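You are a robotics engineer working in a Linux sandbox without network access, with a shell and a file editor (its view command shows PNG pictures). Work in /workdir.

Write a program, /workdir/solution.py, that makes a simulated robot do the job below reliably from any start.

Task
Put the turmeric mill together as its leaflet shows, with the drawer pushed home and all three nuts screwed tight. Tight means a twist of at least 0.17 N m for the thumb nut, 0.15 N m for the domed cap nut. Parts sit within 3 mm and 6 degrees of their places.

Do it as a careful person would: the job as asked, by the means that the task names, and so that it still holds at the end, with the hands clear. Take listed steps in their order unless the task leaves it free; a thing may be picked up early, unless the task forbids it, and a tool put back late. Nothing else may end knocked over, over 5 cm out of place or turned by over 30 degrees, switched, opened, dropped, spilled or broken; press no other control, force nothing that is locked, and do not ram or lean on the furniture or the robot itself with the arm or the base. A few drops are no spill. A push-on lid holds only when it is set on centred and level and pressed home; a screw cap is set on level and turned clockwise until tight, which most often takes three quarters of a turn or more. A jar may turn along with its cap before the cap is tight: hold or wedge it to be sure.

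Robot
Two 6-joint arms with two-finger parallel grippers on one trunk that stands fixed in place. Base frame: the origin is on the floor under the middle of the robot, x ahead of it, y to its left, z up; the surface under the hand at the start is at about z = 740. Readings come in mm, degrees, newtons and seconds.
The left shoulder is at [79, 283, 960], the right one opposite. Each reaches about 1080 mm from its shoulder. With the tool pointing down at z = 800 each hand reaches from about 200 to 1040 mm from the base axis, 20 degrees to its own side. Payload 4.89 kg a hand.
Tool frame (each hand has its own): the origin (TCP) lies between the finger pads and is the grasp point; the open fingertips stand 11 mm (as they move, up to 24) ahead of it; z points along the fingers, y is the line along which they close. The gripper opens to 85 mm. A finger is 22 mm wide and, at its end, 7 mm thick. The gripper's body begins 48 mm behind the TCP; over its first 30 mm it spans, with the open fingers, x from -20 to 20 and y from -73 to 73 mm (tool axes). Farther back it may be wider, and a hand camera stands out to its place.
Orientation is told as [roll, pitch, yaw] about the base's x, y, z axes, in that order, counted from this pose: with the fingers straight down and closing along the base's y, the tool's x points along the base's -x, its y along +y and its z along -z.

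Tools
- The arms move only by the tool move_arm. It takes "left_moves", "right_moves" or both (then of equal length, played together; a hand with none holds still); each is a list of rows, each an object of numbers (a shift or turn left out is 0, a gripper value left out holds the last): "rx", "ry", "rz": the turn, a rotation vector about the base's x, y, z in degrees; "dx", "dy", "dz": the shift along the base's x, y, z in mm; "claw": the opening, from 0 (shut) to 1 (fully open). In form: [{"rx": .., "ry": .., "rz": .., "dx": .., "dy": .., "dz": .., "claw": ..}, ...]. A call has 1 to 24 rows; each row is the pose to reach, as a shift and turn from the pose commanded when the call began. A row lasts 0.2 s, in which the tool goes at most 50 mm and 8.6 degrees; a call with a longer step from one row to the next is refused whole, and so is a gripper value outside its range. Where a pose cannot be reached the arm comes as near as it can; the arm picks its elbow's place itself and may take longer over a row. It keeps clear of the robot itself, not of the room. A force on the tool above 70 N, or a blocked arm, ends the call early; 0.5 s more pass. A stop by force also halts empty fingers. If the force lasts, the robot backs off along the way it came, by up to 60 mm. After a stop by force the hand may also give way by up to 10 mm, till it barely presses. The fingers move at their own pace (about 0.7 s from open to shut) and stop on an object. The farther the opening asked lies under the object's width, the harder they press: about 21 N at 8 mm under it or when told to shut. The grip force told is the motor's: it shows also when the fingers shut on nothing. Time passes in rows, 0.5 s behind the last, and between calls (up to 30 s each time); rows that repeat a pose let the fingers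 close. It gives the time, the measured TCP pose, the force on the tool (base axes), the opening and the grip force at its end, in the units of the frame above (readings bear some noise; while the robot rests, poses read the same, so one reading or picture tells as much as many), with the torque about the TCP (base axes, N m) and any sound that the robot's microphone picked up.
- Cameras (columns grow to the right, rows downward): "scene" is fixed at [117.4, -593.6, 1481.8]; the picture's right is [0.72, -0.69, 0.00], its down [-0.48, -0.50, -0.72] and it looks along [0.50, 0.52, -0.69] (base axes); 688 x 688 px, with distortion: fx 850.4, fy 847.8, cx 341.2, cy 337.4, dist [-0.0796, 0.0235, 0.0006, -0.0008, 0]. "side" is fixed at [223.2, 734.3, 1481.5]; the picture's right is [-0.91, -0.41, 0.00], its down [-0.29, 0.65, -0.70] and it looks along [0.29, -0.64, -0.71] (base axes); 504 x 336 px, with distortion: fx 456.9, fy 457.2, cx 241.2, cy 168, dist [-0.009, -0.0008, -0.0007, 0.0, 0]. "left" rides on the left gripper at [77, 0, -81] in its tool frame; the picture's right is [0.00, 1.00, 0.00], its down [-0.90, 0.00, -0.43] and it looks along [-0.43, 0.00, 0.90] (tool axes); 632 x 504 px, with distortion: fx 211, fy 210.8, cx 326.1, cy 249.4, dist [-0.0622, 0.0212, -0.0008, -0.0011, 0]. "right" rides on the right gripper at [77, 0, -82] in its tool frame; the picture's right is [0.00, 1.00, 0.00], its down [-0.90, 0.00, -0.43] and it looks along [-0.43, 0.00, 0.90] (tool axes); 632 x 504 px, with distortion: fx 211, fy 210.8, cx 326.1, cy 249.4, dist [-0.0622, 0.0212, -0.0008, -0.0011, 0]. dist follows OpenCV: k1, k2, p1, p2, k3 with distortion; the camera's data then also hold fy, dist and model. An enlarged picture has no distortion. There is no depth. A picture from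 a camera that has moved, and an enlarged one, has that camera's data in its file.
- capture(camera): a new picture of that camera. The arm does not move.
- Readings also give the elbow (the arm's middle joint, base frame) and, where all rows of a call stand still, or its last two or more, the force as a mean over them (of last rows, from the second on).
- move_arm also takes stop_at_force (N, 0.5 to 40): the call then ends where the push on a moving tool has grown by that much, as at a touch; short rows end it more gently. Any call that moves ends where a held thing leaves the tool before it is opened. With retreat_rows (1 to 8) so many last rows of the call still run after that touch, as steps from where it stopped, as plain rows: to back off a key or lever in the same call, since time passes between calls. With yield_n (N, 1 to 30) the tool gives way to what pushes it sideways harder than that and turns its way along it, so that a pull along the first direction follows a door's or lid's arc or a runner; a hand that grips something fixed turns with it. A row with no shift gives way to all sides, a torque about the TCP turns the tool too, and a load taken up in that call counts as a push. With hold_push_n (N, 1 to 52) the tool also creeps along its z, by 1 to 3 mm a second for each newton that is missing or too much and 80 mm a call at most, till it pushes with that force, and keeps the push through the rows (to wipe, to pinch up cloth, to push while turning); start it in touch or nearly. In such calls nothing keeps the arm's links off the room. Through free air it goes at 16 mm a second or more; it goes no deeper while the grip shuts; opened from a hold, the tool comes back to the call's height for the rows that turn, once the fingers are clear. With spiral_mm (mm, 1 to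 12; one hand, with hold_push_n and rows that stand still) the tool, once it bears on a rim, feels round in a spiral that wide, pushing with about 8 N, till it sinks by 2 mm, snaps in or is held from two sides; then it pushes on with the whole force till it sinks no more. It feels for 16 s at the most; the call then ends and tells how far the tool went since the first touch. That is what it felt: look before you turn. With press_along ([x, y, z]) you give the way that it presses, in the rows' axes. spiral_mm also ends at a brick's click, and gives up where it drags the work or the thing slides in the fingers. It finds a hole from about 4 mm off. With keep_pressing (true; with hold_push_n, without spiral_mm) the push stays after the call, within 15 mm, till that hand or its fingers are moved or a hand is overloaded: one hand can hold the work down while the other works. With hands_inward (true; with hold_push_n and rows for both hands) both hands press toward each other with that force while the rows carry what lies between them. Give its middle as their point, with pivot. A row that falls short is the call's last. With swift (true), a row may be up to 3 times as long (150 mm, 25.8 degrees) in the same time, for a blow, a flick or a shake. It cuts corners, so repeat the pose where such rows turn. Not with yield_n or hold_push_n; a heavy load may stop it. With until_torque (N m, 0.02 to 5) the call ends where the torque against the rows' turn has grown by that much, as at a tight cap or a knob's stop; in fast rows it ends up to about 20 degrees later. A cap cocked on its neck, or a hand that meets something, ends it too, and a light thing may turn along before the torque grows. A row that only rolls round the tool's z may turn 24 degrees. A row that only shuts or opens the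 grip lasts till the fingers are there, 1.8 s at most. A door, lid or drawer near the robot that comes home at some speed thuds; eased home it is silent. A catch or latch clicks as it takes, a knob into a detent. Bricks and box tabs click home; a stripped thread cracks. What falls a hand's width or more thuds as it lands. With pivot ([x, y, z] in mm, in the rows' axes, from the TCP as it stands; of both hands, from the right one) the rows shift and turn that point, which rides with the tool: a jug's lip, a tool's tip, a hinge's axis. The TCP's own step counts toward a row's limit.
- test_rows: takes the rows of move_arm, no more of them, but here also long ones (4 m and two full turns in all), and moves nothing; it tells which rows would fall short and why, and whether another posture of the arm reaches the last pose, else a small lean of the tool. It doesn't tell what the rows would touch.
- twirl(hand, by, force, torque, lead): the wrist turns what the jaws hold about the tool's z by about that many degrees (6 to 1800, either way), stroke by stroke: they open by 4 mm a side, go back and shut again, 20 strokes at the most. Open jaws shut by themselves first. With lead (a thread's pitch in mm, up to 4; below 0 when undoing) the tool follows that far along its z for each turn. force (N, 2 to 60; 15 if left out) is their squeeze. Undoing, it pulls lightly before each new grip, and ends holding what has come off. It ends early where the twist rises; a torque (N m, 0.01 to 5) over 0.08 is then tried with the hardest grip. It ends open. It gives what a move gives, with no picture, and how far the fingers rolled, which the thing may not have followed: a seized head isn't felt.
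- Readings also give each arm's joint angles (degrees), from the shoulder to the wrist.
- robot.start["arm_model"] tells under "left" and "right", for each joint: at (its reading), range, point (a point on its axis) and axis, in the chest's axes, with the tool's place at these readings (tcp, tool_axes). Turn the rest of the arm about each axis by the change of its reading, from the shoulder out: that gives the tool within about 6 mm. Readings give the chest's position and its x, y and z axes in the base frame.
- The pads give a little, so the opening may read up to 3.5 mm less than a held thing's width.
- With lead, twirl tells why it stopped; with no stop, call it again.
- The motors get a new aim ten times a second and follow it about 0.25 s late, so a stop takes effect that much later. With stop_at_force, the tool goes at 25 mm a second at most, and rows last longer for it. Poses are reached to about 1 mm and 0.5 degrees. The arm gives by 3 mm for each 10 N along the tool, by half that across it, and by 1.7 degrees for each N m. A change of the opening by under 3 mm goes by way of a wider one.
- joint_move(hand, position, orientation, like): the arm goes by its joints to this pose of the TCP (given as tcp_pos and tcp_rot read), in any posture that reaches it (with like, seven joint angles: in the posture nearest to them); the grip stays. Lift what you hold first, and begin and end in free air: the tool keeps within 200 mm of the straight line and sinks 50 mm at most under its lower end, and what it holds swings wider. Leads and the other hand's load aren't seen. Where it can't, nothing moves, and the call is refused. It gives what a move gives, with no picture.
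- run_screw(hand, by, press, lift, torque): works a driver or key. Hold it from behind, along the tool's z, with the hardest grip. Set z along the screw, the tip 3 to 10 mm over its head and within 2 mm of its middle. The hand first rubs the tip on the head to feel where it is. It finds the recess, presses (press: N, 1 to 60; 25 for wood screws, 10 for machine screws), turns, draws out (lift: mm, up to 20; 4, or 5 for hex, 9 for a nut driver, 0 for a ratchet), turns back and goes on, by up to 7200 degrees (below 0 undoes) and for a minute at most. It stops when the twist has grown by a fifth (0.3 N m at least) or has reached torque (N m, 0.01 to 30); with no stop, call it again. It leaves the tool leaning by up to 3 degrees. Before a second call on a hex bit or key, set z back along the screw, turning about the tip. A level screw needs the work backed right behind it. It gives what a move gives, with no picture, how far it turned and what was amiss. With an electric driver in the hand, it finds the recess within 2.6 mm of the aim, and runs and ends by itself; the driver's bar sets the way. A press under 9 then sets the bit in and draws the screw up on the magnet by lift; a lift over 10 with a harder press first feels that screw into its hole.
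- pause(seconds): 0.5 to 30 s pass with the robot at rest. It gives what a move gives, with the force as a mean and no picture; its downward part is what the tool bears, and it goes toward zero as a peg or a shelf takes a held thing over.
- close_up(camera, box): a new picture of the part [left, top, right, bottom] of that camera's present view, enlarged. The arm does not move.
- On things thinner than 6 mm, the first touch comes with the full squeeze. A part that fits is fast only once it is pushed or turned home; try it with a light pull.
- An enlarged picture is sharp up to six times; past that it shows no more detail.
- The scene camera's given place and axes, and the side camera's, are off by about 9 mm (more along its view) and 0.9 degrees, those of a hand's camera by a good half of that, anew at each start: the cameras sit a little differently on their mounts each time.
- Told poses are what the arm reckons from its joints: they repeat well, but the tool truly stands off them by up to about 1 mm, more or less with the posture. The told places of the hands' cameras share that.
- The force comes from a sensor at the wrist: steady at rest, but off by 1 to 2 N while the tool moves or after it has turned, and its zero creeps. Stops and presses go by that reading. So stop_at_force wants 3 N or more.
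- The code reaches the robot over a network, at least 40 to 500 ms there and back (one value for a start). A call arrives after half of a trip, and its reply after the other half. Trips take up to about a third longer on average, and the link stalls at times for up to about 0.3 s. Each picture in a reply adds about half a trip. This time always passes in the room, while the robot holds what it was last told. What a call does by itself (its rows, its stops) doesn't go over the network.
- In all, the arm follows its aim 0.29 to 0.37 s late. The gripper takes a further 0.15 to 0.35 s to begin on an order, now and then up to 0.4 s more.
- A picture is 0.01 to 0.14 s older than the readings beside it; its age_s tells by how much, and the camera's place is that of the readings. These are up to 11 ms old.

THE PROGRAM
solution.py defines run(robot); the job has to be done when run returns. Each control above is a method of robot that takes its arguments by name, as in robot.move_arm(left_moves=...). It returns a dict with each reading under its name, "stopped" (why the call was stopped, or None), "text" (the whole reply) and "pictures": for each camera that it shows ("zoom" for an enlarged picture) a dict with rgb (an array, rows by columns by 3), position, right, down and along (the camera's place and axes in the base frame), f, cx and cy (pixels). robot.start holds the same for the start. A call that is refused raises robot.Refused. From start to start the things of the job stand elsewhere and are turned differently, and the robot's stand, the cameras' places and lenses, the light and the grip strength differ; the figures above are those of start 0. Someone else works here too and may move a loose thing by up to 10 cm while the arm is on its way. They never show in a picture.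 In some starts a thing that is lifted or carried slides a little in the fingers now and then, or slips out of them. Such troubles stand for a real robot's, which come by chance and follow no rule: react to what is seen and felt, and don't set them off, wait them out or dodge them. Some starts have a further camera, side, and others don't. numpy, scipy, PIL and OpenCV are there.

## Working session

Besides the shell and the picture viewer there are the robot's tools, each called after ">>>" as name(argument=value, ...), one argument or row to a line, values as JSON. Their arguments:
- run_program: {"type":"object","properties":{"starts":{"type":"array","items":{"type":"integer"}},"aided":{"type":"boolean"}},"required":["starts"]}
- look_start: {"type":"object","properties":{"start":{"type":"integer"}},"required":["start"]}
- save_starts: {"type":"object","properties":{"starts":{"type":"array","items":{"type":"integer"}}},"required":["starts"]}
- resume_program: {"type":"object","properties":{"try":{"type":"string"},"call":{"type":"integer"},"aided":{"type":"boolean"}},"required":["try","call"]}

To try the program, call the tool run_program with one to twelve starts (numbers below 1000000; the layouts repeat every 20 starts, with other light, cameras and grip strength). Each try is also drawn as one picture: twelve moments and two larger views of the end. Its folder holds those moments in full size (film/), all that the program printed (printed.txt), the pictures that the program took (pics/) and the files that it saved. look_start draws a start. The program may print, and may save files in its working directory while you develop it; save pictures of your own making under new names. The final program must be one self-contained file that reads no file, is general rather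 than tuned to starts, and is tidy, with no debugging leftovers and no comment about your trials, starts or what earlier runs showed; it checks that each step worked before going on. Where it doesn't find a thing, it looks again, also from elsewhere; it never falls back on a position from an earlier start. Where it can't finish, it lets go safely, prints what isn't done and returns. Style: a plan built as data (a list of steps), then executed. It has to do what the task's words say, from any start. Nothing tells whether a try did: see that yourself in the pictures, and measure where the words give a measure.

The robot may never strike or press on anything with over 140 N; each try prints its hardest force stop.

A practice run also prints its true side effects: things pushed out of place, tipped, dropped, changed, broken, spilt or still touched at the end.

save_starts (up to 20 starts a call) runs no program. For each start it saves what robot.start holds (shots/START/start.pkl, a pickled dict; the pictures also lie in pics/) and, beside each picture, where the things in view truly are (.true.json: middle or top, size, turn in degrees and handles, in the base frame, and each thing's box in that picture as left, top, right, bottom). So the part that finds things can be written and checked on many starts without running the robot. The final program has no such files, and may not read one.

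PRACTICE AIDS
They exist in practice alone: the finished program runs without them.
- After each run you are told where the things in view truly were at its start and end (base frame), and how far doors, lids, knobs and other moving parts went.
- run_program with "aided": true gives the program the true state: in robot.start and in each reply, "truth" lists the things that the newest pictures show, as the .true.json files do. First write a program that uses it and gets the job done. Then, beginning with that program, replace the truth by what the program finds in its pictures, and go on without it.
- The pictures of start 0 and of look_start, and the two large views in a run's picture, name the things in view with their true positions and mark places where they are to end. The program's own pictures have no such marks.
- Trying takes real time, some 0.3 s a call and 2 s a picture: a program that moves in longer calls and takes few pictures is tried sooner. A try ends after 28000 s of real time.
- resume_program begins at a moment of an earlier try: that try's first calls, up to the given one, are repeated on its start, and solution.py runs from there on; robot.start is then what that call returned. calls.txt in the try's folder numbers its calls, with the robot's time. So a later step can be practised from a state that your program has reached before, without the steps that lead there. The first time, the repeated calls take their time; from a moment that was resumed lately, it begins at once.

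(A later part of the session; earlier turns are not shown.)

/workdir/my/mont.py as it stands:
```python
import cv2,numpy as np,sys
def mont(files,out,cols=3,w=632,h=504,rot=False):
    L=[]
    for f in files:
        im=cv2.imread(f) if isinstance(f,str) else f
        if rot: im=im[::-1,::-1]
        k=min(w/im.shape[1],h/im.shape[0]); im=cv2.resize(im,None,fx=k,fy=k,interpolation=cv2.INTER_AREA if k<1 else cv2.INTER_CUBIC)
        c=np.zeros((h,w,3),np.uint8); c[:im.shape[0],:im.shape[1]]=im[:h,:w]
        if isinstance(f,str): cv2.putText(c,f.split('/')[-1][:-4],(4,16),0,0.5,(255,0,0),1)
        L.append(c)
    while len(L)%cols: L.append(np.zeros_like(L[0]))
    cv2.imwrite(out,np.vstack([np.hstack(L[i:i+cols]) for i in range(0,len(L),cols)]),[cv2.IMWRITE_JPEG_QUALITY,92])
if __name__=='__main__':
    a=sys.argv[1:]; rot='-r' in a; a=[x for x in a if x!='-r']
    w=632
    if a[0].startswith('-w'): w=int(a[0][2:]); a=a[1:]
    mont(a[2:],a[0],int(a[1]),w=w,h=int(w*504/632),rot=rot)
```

```bash
cd /workdir/my/src; cat 30_vision.py
```

```text
# ---------------------------------------------------------------- seeing

TALLEST = 270.0


def ramp(value, zero, one):
    return np.clip((value - zero) / (one - zero), 0, 1)


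def sample(image, pixels, smooth=cv2.INTER_LINEAR):
    pixels = pixels.astype(np.float32)
    return cv2.remap(image, pixels[..., 0], pixels[..., 1], smooth)


def robust(errors, scale):
    """Errors reshaped so that a least-squares fit pays little heed to the large ones."""
    return np.sign(errors) * scale * np.sqrt(np.log1p((errors / scale) ** 2))


class View:
    """A picture from a hand's camera, with the tool's pose when it was taken."""

    def __init__(self, picture, tcp, opening, mount):
        self.rgb = picture['rgb']
        self.focal, self.middle = picture['f'], np.array([picture['cx'], picture['cy']])
        axes = np.column_stack([picture['right'], picture['down'], picture['along']])
        self.tool = Rotation.from_matrix(axes).as_matrix() @ CAMERA_AXES.T
        self.tcp, self.opening, self.mount = np.array(tcp, float), opening, mount

    def camera(self, mount=None):
        mount = self.mount if mount is None else mount
        turn = Rotation.from_rotvec(mount[3:6], degrees=True).as_matrix()
        return self.tcp + self.tool @ (CAMERA_PLACE + mount[:3]), self.tool @ CAMERA_AXES @ turn

    def project(self, points, mount=None):
        eye, axes = self.camera(mount)
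        seen = (points[..., :3] - eye) @ axes
        return seen[..., :2] / np.maximum(seen[..., 2:], 5.0) * self.focal + self.middle

    def scale(self, point):
        """Pixels to a millimetre at this point."""
        eye, axes = self.camera()
        return self.focal / max((point[:3] - eye) @ axes[:, 2], 5.0)

    def ground(self):
        """The stretch of table in the picture, as its lowest and highest x and y."""
        eye, axes = self.camera()
        rows, columns = self.rgb.shape[:2]
        corners = np.array([(0, 0), (columns, 0), (0, rows), (columns, rows)])
        rays = np.column_stack([(corners - self.middle) / self.focal, np.ones(4)]) @ axes.T
        spots = eye + rays * ((eye[2] - TABLE) / np.maximum(-rays[:, 2:], 0.6))
        return spots[:, :2].min(0), spots[:, :2].max(0)

    def cover(self, blocks, grow=0):
        """A mask of the pixels that these convex blocks take up."""
        mask = np.zeros(self.rgb.shape[:2], np.uint8)
        for block in blocks:
            pixels = np.clip(self.project(block), -1e4, 1e4).astype(np.int32)
            cv2.fillConvexPoly(mask, cv2.convexHull(pixels), 1)
        return cv2.dilate(mask, np.ones((2 * grow + 1,) * 2, np.uint8))

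    def unhidden(self, parts=(), floor=0.0):
        """1 where neither a finger nor what these parts have above the floor is in the way, else 0."""
        blocks = [moved(block, self.tool, self.tcp) for block in gripper_blocks(self.opening)]
        tops = [(part.world(block), max(part.place[2], floor)) for part in parts for block in part.shape.blocks]
        blocks += [np.vstack([top, top * [1, 1, 0] + foot * UP]) for top, foot in tops if top[:, 2].max() > floor + 2.5]
        mask = 1 - self.cover(blocks, 3).astype(np.float32)
        mask[:4] = mask[-4:] = mask[:, :4] = mask[:, -4:] = 0
        return mask

    @cached_property
    def tones(self):
        """Brightness and two colour differences, weighted so that shadows make weak edges."""
        red, green, blue = cv2.split(cv2.GaussianBlur(np.sqrt(self.rgb.astype(np.float32) / 255), (0, 0), 0.8))
        return cv2.merge([(red + green + blue) * 0.58, (red - green) * 1.8, (green - blue) * 1.8])

    @cached_property
    def paints(self):
        """How much each pixel has of each paint, judged against the colour of the table's wood."""
        red, green, blue = cv2.split(np.log(cv2.GaussianBlur(self.rgb.astype(np.float32), (0, 0), 1.0) + 8))
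        redness, warmth = red - green, green - blue
        wood = (warmth > 0.25) & (warmth < 0.75) & (redness > 0.03) & (redness < 0.8 * warmth)
        if wood.mean() < 0.01:
            wood[:] = True
        redness = redness - float(np.median(redness[wood]))
        warmth = warmth / max(float(np.median(warmth[wood])), 0.25)
        light = green - float(np.median(green[wood]))
        brown = ramp(redness + 0.35 * (1 - warmth), 0.07, 0.14) * ramp(warmth, 0.25, 0.4)
        return {
            'grey': ramp(warmth, 0.72, 0.52) * ramp(light, -0.75, -0.45),
            'black': ramp(warmth, 0.8, 0.6) * ramp(light, -0.25, -0.5),
            'dark': ramp(warmth, 1.15, 0.9) * ramp(light, -0.15, -0.4),
            'brass': ramp(warmth, 1.3, 1.7),
            'brown': brown,
            'glare': ramp(np.minimum(red, blue), 5.3, 5.45),
            'wood': ramp(warmth, 0.58, 0.72) * ramp(warmth, 1.5, 1.3) * ramp(light, -0.9, -0.6) * (1 - brown),
        }

    def edge_profiles(self, samples, reach, mount=None):
        """Each sample's pixel and normal, and the strength of an edge at each offset along that normal."""
        pixels = self.project(samples, mount)
        along = self.project(samples[:, :3] + 0.1 * samples[:, 3:], mount) - pixels
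        along /= np.linalg.norm(along, axis=1, keepdims=True) + 1e-9
        normals = along[:, ::-1] * [-1, 1]
        offsets = np.arange(-np.ceil(reach) - 1, np.ceil(reach) + 1.1, 0.5)
        across = pixels[:, None] + normals[:, None] * offsets[:, None]
        tones = np.mean([sample(self.tones, across + along[:, None] * k, cv2.INTER_CUBIC) for k in range(-2, 3)], 0)
        return pixels, normals, offsets[1:-1], np.linalg.norm(tones[:, 2:] - tones[:, :-2], axis=2)

    def find_edges(self, samples, reach, mask, mount=None):
        """The clearest edge within reach of each sample: pixels, normals, and weights (0 where none shows)."""
        pixels, normals, offsets, strength = self.edge_profiles(samples, reach, mount)
        left, peak, right = strength[:, :-2], strength[:, 1:-1], strength[:, 2:]
        merit = peak * (peak >= left) * (peak >= right) * np.exp(-(offsets[1:-1] / reach) ** 2)
        pick = np.arange(len(samples)), merit.argmax(1)
        bend = np.minimum(left[pick] - 2 * peak[pick] + right[pick], -1e-9)
        shift = offsets[1:-1][pick[1]] + 0.25 * (left[pick] - right[pick]) / bend * (merit[pick] > 0)
        weight = ramp(peak[pick], 0.008, 0.035) * (merit[pick] > 0) * sample(mask, pixels[None])[0]
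        return pixels + normals * shift[:, None], normals, weight

    def edge_errors(self, samples, edges, mount=None):
        pixels, normals, weight = edges
        return ((self.project(samples, mount) - pixels) * normals).sum(1) * weight


def sweep(view, shape, edges, low, high, cell, yaws, mask, base):
    """How well the shape fits the picture at each cell between low and high: its best score and yaw there."""
    pad = int(shape.radius / cell) + 3
    columns, rows = ((high - low) / cell).astype(int) + 1
    xs, ys = low[0] + cell * np.arange(-pad, columns + pad), low[1] + cell * np.arange(-pad, rows + pad)
    blur = max(0.4 * cell * view.scale(at_height((low + high) / 2, base)), 0.3)
    layers = cv2.GaussianBlur(np.dstack([view.tones, view.paints[shape.paint]]), (0, 0), blur)
    stride = 3 if cell > 2 else 1
    edges, painted = edges[::stride], shape.painted[::stride]

    @cache
    def level(z):
        pixels = view.project(np.dstack(np.broadcast_arrays(xs[None], ys[:, None], base + z)))
        flat, seen = sample(layers, pixels), cv2.erode(sample(mask, pixels), np.ones((3, 3), np.uint8))
        gx, gy = (cv2.Sobel(flat[..., :3], cv2.CV_32F, i, 1 - i) / 8 for i in (1, 0))
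        straight, slanted = (gy * gy - gx * gx).sum(2), (-2 * gx * gy).sum(2)
        weight = seen / (np.hypot(straight, slanted) + 0.02 ** 2)
        return straight * weight, slanted * weight, flat[..., 3] * seen

    @cache
    def votes(z, direction):
        if direction is None:
            return level(z)[2] * (0.35 / len(painted))
        cosine, sine, _ = heading(2 * direction) * 0.65 / len(edges)
        return level(z)[0] * float(cosine) + level(z)[1] * float(sine)

    scores = np.zeros((len(yaws), rows, columns), np.float32)
    points = np.vstack([edges[:, :3], painted])
    directions = np.degrees(np.arctan2(edges[:, 4], edges[:, 3]))
    for total, yaw in zip(scores, yaws):
        spots = np.round((points @ spin(yaw).T)[:, :2] / cell).astype(int) + pad
        kinds = list(np.round((directions + yaw) / 15) * 15 % 180) + [None] * len(painted)
        for (column, row), z, kind in zip(spots, points[:, 2], kinds):
            total += votes(z, kind)[row:row + rows, column:column + columns]
    return scores.max(0), np.asarray(yaws, float)[scores.argmax(0)]


def fit_pose(view, samples_at, guess, spread, mask, reaches=(1.5, 0.8)):
    """Adjusts the numbers in guess till the edge samples that they give lie on the picture's edges."""
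    values = np.array(guess, float)
    scale = view.scale(samples_at(values).mean(0))
    for reach in reaches:
        reach = max(reach * scale, 1.5)
        edges = view.find_edges(samples_at(values), reach, mask)
        values = least_squares(lambda v: np.r_[robust(view.edge_errors(samples_at(v), edges), reach / 4),
                                               (v - guess) / spread], values, max_nfev=12).x
    return values


def support(view, samples, mask):
    """The share of the samples that lie on an edge, and the share that is in view."""
    slack = max(0.6 * view.scale(samples.mean(0)), 1.0)
    pixels, _, offsets, strength = view.edge_profiles(samples, 3 * slack)
    near = strength[:, np.abs(offsets) <= slack].max(1)
    seen = sample(mask, pixels[None])[0]
    clear = ramp(near, 0.01, 0.04) * ramp(near / (strength.max(1) + 1e-6), 0.3, 0.8)
    return float((clear * seen).sum() / max(seen.sum(), 1.0)), float(seen.mean())


def paint_share(view, paint, points, mask):
    pixels = view.project(points)[None]
    seen = sample(mask, pixels)
    return float((sample(view.paints[paint], pixels) * seen).sum() / max(seen.sum(), 1.0))


def measure(view, guess, mask, slack=3.0, hand=None):
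    """The part as it stands in the picture, found within slack of the guess, with a score up to 1.

    A part in a hand with this yaw stays midway between the fingers, and square to them if they are on its flats.
    """
    shape, z, axes = guess.shape, guess.place[2], spin(hand or 0)[:2, :2]
    cell, turning = max(0.6, slack / 12), shape.period and (hand is None or len(shape.grip.turns) > 2)
    turns = np.arange(-1.5 * slack, 1.51 * slack, 1.5 * cell) / shape.radius if turning else np.zeros(1)
    outline, low = shape.outline(guess.local(view.camera()[0])), guess.place[:2] - slack
    scores, yaws = sweep(view, shape, outline, low, low + 2 * slack, cell, guess.yaw + np.degrees(turns), mask, z)
    shifts = (cell * np.indices(scores.shape)[::-1].reshape(2, -1).T - slack) @ axes
    scores = scores.ravel() - (hand is not None) * (np.abs(shifts[:, 1]) > 0.5)

    def part_at(values):
        return Part(shape, at_height(guess.place[:2] + axes @ values[:2], z), values[2])

    found = []
    for _ in range(3 if slack > 4 else 1):    # from afar, one edge of a wall is easily taken for the other
        best = scores.argmax()
        scores[np.hypot(*(shifts - shifts[best]).T) < 2.5] = -1
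        part = part_at(fit_pose(view, lambda values: part_at(values).world(outline), [*shifts[best], yaws.flat[best]],
                                [3, 3 if hand is None else 0.05, 3 if turning else 0.01], mask))
        edges, seen = support(view, part.world(outline), mask)
        paint, glare = (paint_share(view, kind, part.world(shape.painted), mask) for kind in (shape.paint, 'glare'))
        part.clarity = edges * ramp(seen, 0.2, 0.6)
        part.score = part.clarity * (0.2 + 0.8 * ramp(paint + glare / 2, 0.1, 0.7))
        found.append(part)
    return max(found, key=lambda part: part.clarity)


def peaks(view, shape, low, high, cell, mask, base, count):
    """Rough guesses at such a part between low and high, the likeliest first."""
    low, high = np.maximum(low, view.ground()[0]), np.minimum(high, view.ground()[1])
    if (high <= low).any():
        return
    yaws = np.arange(0, shape.period, 140 * cell / shape.radius) if shape.period else [0]
    scores, best_yaws = sweep(view, shape, shape.edges, low, high, cell, yaws, mask, base)
    for _ in range(count):
        row, column = np.unravel_index(scores.argmax(), scores.shape)
        if scores[row, column] > 0.2:
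            place = at_height(low + cell * np.array([column, row]), base)
            yield Part(shape, place, best_yaws[row, column], float(scores[row, column]))
        cv2.circle(scores, (int(column), int(row)), int(15 / cell), 0, -1)


def find_part(views, shape, others, base, near=np.zeros(2), reach=2000.0):
    """The best match for such a part on the table, apart from the others, or None."""
    masks = [view.unhidden(others) for view in views]
    taken = cKDTree(np.vstack([part.world(part.shape.solid)[:, :2] for part in others] + [(1e4, 0)]))
    guesses = [guess for view, mask in zip(views, masks) for guess in
               peaks(view, shape, near[:2] - reach, near[:2] + reach, 2.5 if shape.period else 1.3, mask, base, 4)]
    found, tried = [], []
    for guess in sorted(guesses, key=lambda guess: -guess.score):
        if len(tried) == 6 or any(gap(guess.place, old.place) < 4 and abs(wrap(guess.yaw - old.yaw)) < 9
                                  for old in tried):
            continue
        tried.append(guess)
        sights = []
        for view, mask in zip(views, masks):
            if sample(mask, view.project(guess.world(shape.edges))[None]).mean() > 0.6:
                part = measure(view, guess, mask, 4.0)
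                around = paint_share(view, 'wood', part.world(shape.surround), mask)
                part.score *= 0.1 + 0.9 * ramp(around, 0.45, 0.8)
                sights.append(part)
        if sights:
            part = max(sights, key=lambda sight: sight.score)
            overlap = np.mean(taken.query(part.world(shape.solid)[:, :2])[0] < 3)
            part.score = (part.score + np.mean([sight.score for sight in sights])) / 2 * ramp(overlap, 0.6, 0.3)
            found.append(part)
    best = max(found, key=lambda part: part.score, default=None)
    return best if best and best.score > shape.match else None


def find_strays(view, shape, others, base):
    """Spots with the part's paint on them and bare table round them, the clearest first."""
    cell, (low, high) = 2.0, view.ground()
    xs, ys = (np.arange(a, b, cell) for a, b in zip(low, high))
    pixels = view.project(np.dstack(np.broadcast_arrays(xs[None], ys[:, None], base + 10)))
    seen = sample(view.unhidden(others), pixels)
    paint, odd = sample(view.paints[shape.paint], pixels) * seen, (1 - sample(view.paints['wood'], pixels)) * seen
    wide = 2 * int(min(shape.rests[0].radius, 45) * 1.5 / cell) + 9
    scores = cv2.blur(paint, (7, 7)) * ramp(cv2.blur(odd, (wide, wide)), 0.7, 0.4)
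    while scores.max() > 0.15:
        row, column = np.unravel_index(scores.argmax(), scores.shape)
        yield np.array([xs[column], ys[row], base])
        cv2.circle(scores, (int(column), int(row)), int(30 / cell), 0, -1)


def evidence(view, part, mask):
    """How much of the part's edges the picture shows, less how much of them it doesn't."""
    shape, eye = part.shape, part.local(view.camera()[0])
    samples = part.world(shape.round.outline(eye, 0) if shape.round and not shape.tilt else shape.outline(eye))
    slack, strengths = max(0.5 * view.scale(samples.mean(0)), 1.0), []
    for ways in (samples[:, 3:], np.cross(samples[:, 3:], UP)):
        pixels, _, offsets, strength = view.edge_profiles(np.hstack([samples[:, :3], ways]), slack)
        strengths.append(strength[:, np.abs(offsets) <= slack].max(1) ** 2)
    along, across = strengths
    return float(((along - across) / (along + across + 0.015 ** 2) - 0.5) @ sample(mask, pixels[None])[0])


def find_resting(view, shape, near, others, slack):
    """The part near this spot, in whichever way of resting explains most of a picture from straight above, or None."""
    mask, found = view.unhidden(others, near[2]), []
    for rest in shape.rests:
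        low, high = near[:2] - rest.radius - slack, near[:2] + rest.radius + slack
        for guess in peaks(view, rest, low, high, 1.0, mask, near[2], 1):
            turns = (0, 90, 180, 270) if rest.tilt % 180 else (0,)
            found += [measure(view, replace(guess, yaw=guess.yaw + turn), mask) for turn in turns]
    found = [part for part in found if part.score > part.shape.match]
    return max(found, key=lambda part: 50 * part.clarity + evidence(view, part, mask), default=None)


def find_hexagon(view, collar):
    """The foot and yaw of the shaft's hexagon, from its near flats and its shoulder in the collar, or None."""
    def rim(values):
        return arc(6, z, *values[:2], toward - 90, toward + 90, 0.6)

    def flats(values):
        bearings = toward + np.arange(-75, 76, 5.0)
        return np.array([[*(at_height(values, z) + heading(way) * 3.78 / heading(off)[0]), *heading(way - off + 90)]
                         for way, off in zip(bearings, wrap(bearings - values[2] - 30, 60))])

    mask = view.unhidden()
    collar = measure(view, collar, mask)
    toward, z = bearing(view.camera()[0] - collar.place), collar.place[2] + 14
    middle = fit_pose(view, rim, collar.place[:2], 2, mask, (1.2, 0.8, 0.4))
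    fits = [fit_pose(view, lambda v: np.vstack([flats(v), rim(v)]), [*middle, yaw], [1, 1, 60], mask, (0.5, 0.3, 0.3))
            for yaw in range(0, 60, 15)]
    best = max(fits, key=lambda values: view.edge_profiles(flats(values), 1)[3][:, 2].mean())
    if collar.clarity > 0.4 and support(view, rim(best), mask)[0] > 0.6:
        return Part(SHAFT, at_height(best, z), best[2])
    return None


def find_box(view, near=np.zeros(2), reach=2000.0):
    """The box in a picture whose camera may sit a little off its told place, or None."""
    mask = view.unhidden()
    for guess in peaks(view, BOX, near[:2] - reach, near[:2] + reach, 4.0, mask, TABLE, 1):
        pose = fit_pose(view, lambda v: moved(BOX.edges, spin(v[3]), v[:3]), [*guess.place, guess.yaw],
                        [20, 20, 20, 10], mask, (8, 4, 2, 1))
        box = Part(BOX, pose[:3], pose[3])
        edges, seen = support(view, box.world(BOX.edges), mask)
        box.score = edges * seen * paint_share(view, 'brown', box.world(BOX.painted), mask)
        if box.score > 0.3:
            return box
    return None


def calibrate(box_views, boxes, finger_view):
    """The camera's mount and the box, fitted to the edges of the box and of the open fingers."""
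    def box_edges(values):
        return moved(BOX.edges, spin(values[9]), values[6:9])

    def errors(values):
        pairs = [(view, box_edges(values), found) for view, found in zip(box_views, edges)]
        pairs += [(finger_view, pads, pad_edges)] if pad_edges else []
        misses = [robust(view.edge_errors(samples, found, values[:6]), softness) for view, samples, found in pairs]
        return np.concatenate(misses + [values[:3] / 10, values[3:6] / 0.7, [(values[8] - TABLE) / 2]])

    pads = moved(PAD_EDGES, finger_view.tool, finger_view.tcp)
    yaws = [boxes[0].yaw + wrap(box.yaw - boxes[0].yaw, 90) for box in boxes]
    edges = [view.find_edges(moved(BOX.edges, spin(yaw), box.place), 3, view.unhidden())
             for view, box, yaw in zip(box_views, boxes, yaws)]
    pad_edges, softness = None, 5.0
    values = least_squares(errors, np.r_[np.zeros(6), boxes[0].place[:2], TABLE, yaws[0]]).x
    for reach in (14, 7, 3, 2):
        edges = [view.find_edges(box_edges(values), 3, view.unhidden(), values[:6]) for view in box_views]
        pad_edges = finger_view.find_edges(pads, reach, np.ones(finger_view.rgb.shape[:2], np.float32), values[:6])
        softness = max(reach / 8, 0.4)
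        values = least_squares(errors, values).x
    return values[:6], Part(BOX, values[6:9], values[9])


def opening_contrast(view, box):
    """How much less red the box's front wall is in the middle than at its ends; it is so where the drawer goes in."""
    def redness(x0, x1):
        wall = np.vstack([line((x0, -62, z), (x1, -62, z), 2) for z in (20, 25, 30, 35)])
        red, green, _ = np.median(sample(view.rgb, view.project(box.world(wall))[None])[0], 0) + 8.0
        return np.log(red / green)

    return float(min(redness(-56, -38), redness(38, 56)) - redness(-22, 22))


def map_clutter(views, parts):
    """Points on top of whatever is neither bare table nor a part, taken to be higher the wider it is."""
    cell = 5.0
    grid = np.dstack(np.broadcast_arrays(np.arange(150, 1150, cell)[None], np.arange(-800, 800, cell)[:, None], TABLE))
    framed, shown, wood = np.zeros((3, *grid.shape[:2]))
    for view in views:
        pixels = view.project(grid)
        clear = sample(view.unhidden(parts), pixels) > 0.99
        framed += sample(view.unhidden(), pixels) > 0.99
        shown += clear
        wood += clear * sample(view.paints['wood'], pixels)
    clutter = ((framed == 0) | (wood < 0.5 * shown)).astype(np.uint8)
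    for operation, size in ((cv2.MORPH_OPEN, 2), (cv2.MORPH_CLOSE, 9), (cv2.MORPH_OPEN, 5)):
        clutter = cv2.morphologyEx(clutter, operation, np.ones((size, size), np.uint8))
    count, regions, sizes, _ = cv2.connectedComponentsWithStats(1 - clutter)
    if count > 1:
        clutter = (regions != 1 + sizes[1:, cv2.CC_STAT_AREA].argmax()).astype(np.uint8)
    grid[..., 2] += np.minimum(20 + 2.6 * cell * cv2.distanceTransform(clutter, cv2.DIST_L2, 5), TALLEST)
    return grid[::2, ::2][clutter[::2, ::2] > 0]
```

```bash
cd /workdir; ls runs/030_start118/pics | tail -40 | tr '\n' ' '; echo; ls runs/030_start121/pics | tail -40 | tr '\n' ' '; echo; ls runs/030_start120/pics | tr '\n' ' '
```

```text
399_zoom.json 399_zoom.png 409_zoom.json 409_zoom.png 411_zoom.json 411_zoom.png 417_zoom.json 417_zoom.png 461_zoom.json 461_zoom.png 467_zoom.json 467_zoom.png 474_zoom.json 474_zoom.png 478_zoom.json 478_zoom.png 482_zoom.json 482_zoom.png 486_zoom.json 486_zoom.png 490_zoom.json 490_zoom.png 494_zoom.json 494_zoom.png 498_zoom.json 498_zoom.png 503_zoom.json 503_zoom.png 507_zoom.json 507_zoom.png 511_zoom.json 511_zoom.png 515_zoom.json 515_zoom.png 519_zoom.json 519_zoom.png 523_zoom.json 523_zoom.png 527_zoom.json 527_zoom.png 
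360_zoom.json 360_zoom.png 371_zoom.json 371_zoom.png 373_zoom.json 373_zoom.png 378_zoom.json 378_zoom.png 431_zoom.json 431_zoom.png 437_zoom.json 437_zoom.png 444_zoom.json 444_zoom.png 448_zoom.json 448_zoom.png 452_zoom.json 452_zoom.png 456_zoom.json 456_zoom.png 460_zoom.json 460_zoom.png 464_zoom.json 464_zoom.png 469_zoom.json 469_zoom.png 473_zoom.json 473_zoom.png 477_zoom.json 477_zoom.png 481_zoom.json 481_zoom.png 485_zoom.json 485_zoom.png 489_zoom.json 489_zoom.png 493_zoom.json 493_zoom.png 497_zoom.json 497_zoom.png 
000_left.json 000_left.png 000_right.json 000_right.png 000_scene.json 000_scene.png 000_side.json 000_side.png 002_zoom.json 002_zoom.png 003_zoom.json 003_zoom.png 005_zoom.json 005_zoom.png 006_zoom.json 006_zoom.png 009_zoom.json 009_zoom.png 010_zoom.json 010_zoom.png 014_zoom.json 014_zoom.png 017_zoom.json 017_zoom.png 019_zoom.json 019_zoom.png 022_zoom.json 022_zoom.png 024_zoom.json 024_zoom.png 027_zoom.json 027_zoom.png 029_zoom.json 029_zoom.png 032_zoom.json 032_zoom.png 045_zoom.json 045_zoom.png 056_zoom.json 056_zoom.png 058_zoom.json 058_zoom.png 061_zoom.json 061_zoom.png 068_zoom.json 068_zoom.png 083_zoom.json 083_zoom.png 086_zoom.json 086_zoom.png 092_zoom.json 092_zoom.png 098_zoom.json 098_zoom.png 101_zoom.json 101_zoom.png 114_zoom.json 114_zoom.png 117_zoom.json 117_zoom.png 120_zoom.json 120_zoom.png 122_zoom.json 122_zoom.png 125_zoom.json 125_zoom.png 127_zoom.json 127_zoom.png 131_zoom.json 131_zoom.png 134_zoom.json 134_zoom.png 137_zoom.json 137_zoom.png 139_zoom.json 139_zoom.png 141_zoom.json 141_zoom.png 145_zoom.json 145_zoom.png 147_zoom.json 147_zoom.png 149_zoom.json 149_zoom.png 153_zoom.json 153_zoom.png 156_zoom.json 156_zoom.png 158_zoom.json 158_zoom.png 162_zoom.json 162_zoom.png 164_zoom.json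 164_zoom.png 167_zoom.json 167_zoom.png 170_zoom.json 170_zoom.png 172_zoom.json 172_zoom.png 174_zoom.json 174_zoom.png 178_zoom.json 178_zoom.png 180_zoom.json 180_zoom.png 183_zoom.json 183_zoom.png 188_zoom.json 188_zoom.png 191_zoom.json 191_zoom.png 195_zoom.json 195_zoom.png 197_zoom.json 197_zoom.png 199_zoom.json 199_zoom.png 201_zoom.json 201_zoom.png 204_zoom.json 204_zoom.png 206_zoom.json 206_zoom.png 208_zoom.json 208_zoom.png 210_zoom.json 210_zoom.png 213_zoom.json 213_zoom.png 216_zoom.json 216_zoom.png 218_zoom.json 218_zoom.png 221_zoom.json 221_zoom.png 224_zoom.json 224_zoom.png 227_zoom.json 227_zoom.png 230_zoom.json 230_zoom.png 232_zoom.json 232_zoom.png 235_zoom.json 235_zoom.png 237_zoom.json 237_zoom.png 241_zoom.json 241_zoom.png 243_zoom.json 243_zoom.png 246_zoom.json 246_zoom.png 248_zoom.json 248_zoom.png 252_zoom.json 252_zoom.png 254_zoom.json 254_zoom.png 256_zoom.json 256_zoom.png 258_zoom.json 258_zoom.png 260_zoom.json 260_zoom.png 262_zoom.json 262_zoom.png 266_zoom.json 266_zoom.png 275_zoom.json 275_zoom.png 277_zoom.json 277_zoom.png 281_zoom.json 281_zoom.png 283_zoom.json 283_zoom.png 285_zoom.json 285_zoom.png 287_zoom.json 287_zoom.png 289_zoom.json 289_zoom.png 291_zoom.json 291_zoom.png 295_zoom.json 295_zoom.png 298_zoom.json 298_zoom.png 301_zoom.json 301_zoom.png 303_zoom.json 303_zoom.png 305_zoom.json 305_zoom.png 307_zoom.json 307_zoom.png 310_zoom.json 310_zoom.png 313_zoom.json 313_zoom.png 315_zoom.json 315_zoom.png 317_zoom.json 317_zoom.png 319_zoom.json 319_zoom.png 321_zoom.json 321_zoom.png 324_zoom.json 324_zoom.png 328_zoom.json 328_zoom.png 330_zoom.json 330_zoom.png 332_zoom.json 332_zoom.png 334_zoom.json 334_zoom.png 336_zoom.json 336_zoom.png 339_zoom.json 339_zoom.png 343_zoom.json 343_zoom.png 345_zoom.json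 345_zoom.png 347_zoom.json 347_zoom.png 349_zoom.json 349_zoom.png 351_zoom.json 351_zoom.png 353_zoom.json 353_zoom.png 356_zoom.json 356_zoom.png 358_zoom.json 358_zoom.png 361_zoom.json 361_zoom.png 363_zoom.json 363_zoom.png 365_zoom.json 365_zoom.png 368_zoom.json 368_zoom.png 371_zoom.json 371_zoom.png 374_zoom.json 374_zoom.png 376_zoom.json 376_zoom.png 378_zoom.json 378_zoom.png 381_zoom.json 381_zoom.png 384_zoom.json 384_zoom.png 387_zoom.json 387_zoom.png 389_zoom.json 389_zoom.png 391_zoom.json 391_zoom.png 393_zoom.json 393_zoom.png 395_zoom.json 395_zoom.png 397_zoom.json 397_zoom.png 401_zoom.json 401_zoom.png 404_zoom.json 404_zoom.png 406_zoom.json 406_zoom.png 408_zoom.json 408_zoom.png 410_zoom.json 410_zoom.png 413_zoom.json 413_zoom.png 415_zoom.json 415_zoom.png 417_zoom.json 417_zoom.png 420_zoom.json 420_zoom.png 422_zoom.json 422_zoom.png 424_zoom.json 424_zoom.png 426_zoom.json 426_zoom.png 429_zoom.json 429_zoom.png 431_zoom.json 431_zoom.png 433_zoom.json 433_zoom.png 435_zoom.json 435_zoom.png 437_zoom.json 437_zoom.png 439_zoom.json 439_zoom.png 443_zoom.json 443_zoom.png 446_zoom.json 446_zoom.png 448_zoom.json 448_zoom.png 450_zoom.json 450_zoom.png 452_zoom.json 452_zoom.png 455_zoom.json 455_zoom.png 458_zoom.json 458_zoom.png 461_zoom.json 461_zoom.png 463_zoom.json 463_zoom.png 466_zoom.json 466_zoom.png 468_zoom.json 468_zoom.png 470_zoom.json 470_zoom.png 473_zoom.json 473_zoom.png 476_zoom.json 476_zoom.png 478_zoom.json 478_zoom.png 482_zoom.json 482_zoom.png 484_zoom.json 484_zoom.png 486_zoom.json 486_zoom.png 490_zoom.json 490_zoom.png 493_zoom.json 493_zoom.png 495_zoom.json 495_zoom.png 497_zoom.json 497_zoom.png 499_zoom.json 499_zoom.png 502_zoom.json 502_zoom.png 504_zoom.json 504_zoom.png 506_zoom.json 506_zoom.png 508_zoom.json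 508_zoom.png 510_zoom.json 510_zoom.png 512_zoom.json 512_zoom.png 516_zoom.json 516_zoom.png 518_zoom.json 518_zoom.png 520_zoom.json 520_zoom.png 522_zoom.json 522_zoom.png 524_zoom.json 524_zoom.png 526_zoom.json 526_zoom.png 529_zoom.json 529_zoom.png 532_zoom.json 532_zoom.png 535_zoom.json 535_zoom.png 537_zoom.json 537_zoom.png 539_zoom.json 539_zoom.png 541_zoom.json 541_zoom.png 544_zoom.json 544_zoom.png 547_zoom.json 547_zoom.png 549_zoom.json 549_zoom.png 551_zoom.json 551_zoom.png 553_zoom.json 553_zoom.png 555_zoom.json 555_zoom.png 558_zoom.json 558_zoom.png 560_zoom.json 560_zoom.png 563_zoom.json 563_zoom.png 565_zoom.json 565_zoom.png 567_zoom.json 567_zoom.png 569_zoom.json 569_zoom.png 573_zoom.json 573_zoom.png 575_zoom.json 575_zoom.png 577_zoom.json 577_zoom.png 579_zoom.json 579_zoom.png 581_zoom.json 581_zoom.png 583_zoom.json 583_zoom.png 586_zoom.json 586_zoom.png 589_zoom.json 589_zoom.png 591_zoom.json 591_zoom.png 593_zoom.json 593_zoom.png 595_zoom.json 595_zoom.png 597_zoom.json 597_zoom.png 601_zoom.json 601_zoom.png 603_zoom.json 603_zoom.png 605_zoom.json 605_zoom.png 607_zoom.json 607_zoom.png 609_zoom.json 609_zoom.png 611_zoom.json 611_zoom.png 613_zoom.json 613_zoom.png 616_zoom.json 616_zoom.png 619_zoom.json 619_zoom.png 621_zoom.json 621_zoom.png 623_zoom.json 623_zoom.png 625_zoom.json 625_zoom.png 628_zoom.json 628_zoom.png 632_zoom.json 632_zoom.png 635_zoom.json 635_zoom.png 637_zoom.json 637_zoom.png 639_zoom.json 639_zoom.png 641_zoom.json 641_zoom.png 644_zoom.json 644_zoom.png 647_zoom.json 647_zoom.png 649_zoom.json 649_zoom.png 651_zoom.json 651_zoom.png 653_zoom.json 653_zoom.png 655_zoom.json 655_zoom.png 657_zoom.json 657_zoom.png 660_zoom.json 660_zoom.png 663_zoom.json 663_zoom.png 665_zoom.json 665_zoom.png 667_zoom.json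 667_zoom.png 669_zoom.json 669_zoom.png 671_zoom.json 671_zoom.png 674_zoom.json 674_zoom.png 676_zoom.json 676_zoom.png 678_zoom.json 678_zoom.png 682_zoom.json 682_zoom.png 684_zoom.json 684_zoom.png 687_zoom.json 687_zoom.png 690_zoom.json 690_zoom.png 693_zoom.json 693_zoom.png 696_zoom.json 696_zoom.png 698_zoom.json 698_zoom.png 700_zoom.json 700_zoom.png 702_zoom.json 702_zoom.png 705_zoom.json 705_zoom.png 708_zoom.json 708_zoom.png 710_zoom.json 710_zoom.png 712_zoom.json 712_zoom.png 714_zoom.json 714_zoom.png 717_zoom.json 717_zoom.png 720_zoom.json 720_zoom.png 723_zoom.json 723_zoom.png 725_zoom.json 725_zoom.png 727_zoom.json 727_zoom.png 729_zoom.json 729_zoom.png 732_zoom.json 732_zoom.png 735_zoom.json 735_zoom.png 737_zoom.json 737_zoom.png 739_zoom.json 739_zoom.png 741_zoom.json 741_zoom.png 743_zoom.json 743_zoom.png 745_zoom.json 745_zoom.png 748_zoom.json 748_zoom.png 750_zoom.json 750_zoom.png 752_zoom.json 752_zoom.png 754_zoom.json 754_zoom.png 756_zoom.json 756_zoom.png 759_zoom.json 759_zoom.png 761_zoom.json 761_zoom.png 764_zoom.json 764_zoom.png 767_zoom.json 767_zoom.png 769_zoom.json 769_zoom.png 771_zoom.json 771_zoom.png 774_zoom.json 774_zoom.png 776_zoom.json 776_zoom.png 779_zoom.json 779_zoom.png 781_zoom.json 781_zoom.png 783_zoom.json 783_zoom.png 785_zoom.json 785_zoom.png 787_zoom.json 787_zoom.png 790_zoom.json 790_zoom.png 793_zoom.json 793_zoom.png 795_zoom.json 795_zoom.png 797_zoom.json 797_zoom.png 799_zoom.json 799_zoom.png 801_zoom.json 801_zoom.png 804_zoom.json 804_zoom.png 807_zoom.json 807_zoom.png 810_zoom.json 810_zoom.png 812_zoom.json 812_zoom.png 814_zoom.json 814_zoom.png 816_zoom.json 816_zoom.png 819_zoom.json 819_zoom.png 821_zoom.json 821_zoom.png 823_zoom.json 823_zoom.png 825_zoom.json 825_zoom.png 827_zoom.json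 827_zoom.png 830_zoom.json 830_zoom.png 832_zoom.json 832_zoom.png 834_zoom.json 834_zoom.png 836_zoom.json 836_zoom.png 838_zoom.json 838_zoom.png 840_zoom.json 840_zoom.png 843_zoom.json 843_zoom.png 846_zoom.json 846_zoom.png 848_zoom.json 848_zoom.png 850_zoom.json 850_zoom.png 853_zoom.json 853_zoom.png 855_zoom.json 855_zoom.png 858_zoom.json 858_zoom.png 861_zoom.json 861_zoom.png 863_zoom.json 863_zoom.png 865_zoom.json 865_zoom.png 867_zoom.json 867_zoom.png 869_zoom.json 869_zoom.png 871_zoom.json 871_zoom.png 874_zoom.json 874_zoom.png 876_zoom.json 876_zoom.png 878_zoom.json 878_zoom.png 
```

```bash
cd /workdir/my; python3 -c "
import mont
mont.mont(['../runs/030_start118/pics/%d_zoom.png'%k for k in (461,467,474,527)]+['../runs/030_start121/pics/%d_zoom.png'%k for k in (431,437,444,497)],'a.jpg',4,w=420,h=380)
"
```

```text
(no output)
```

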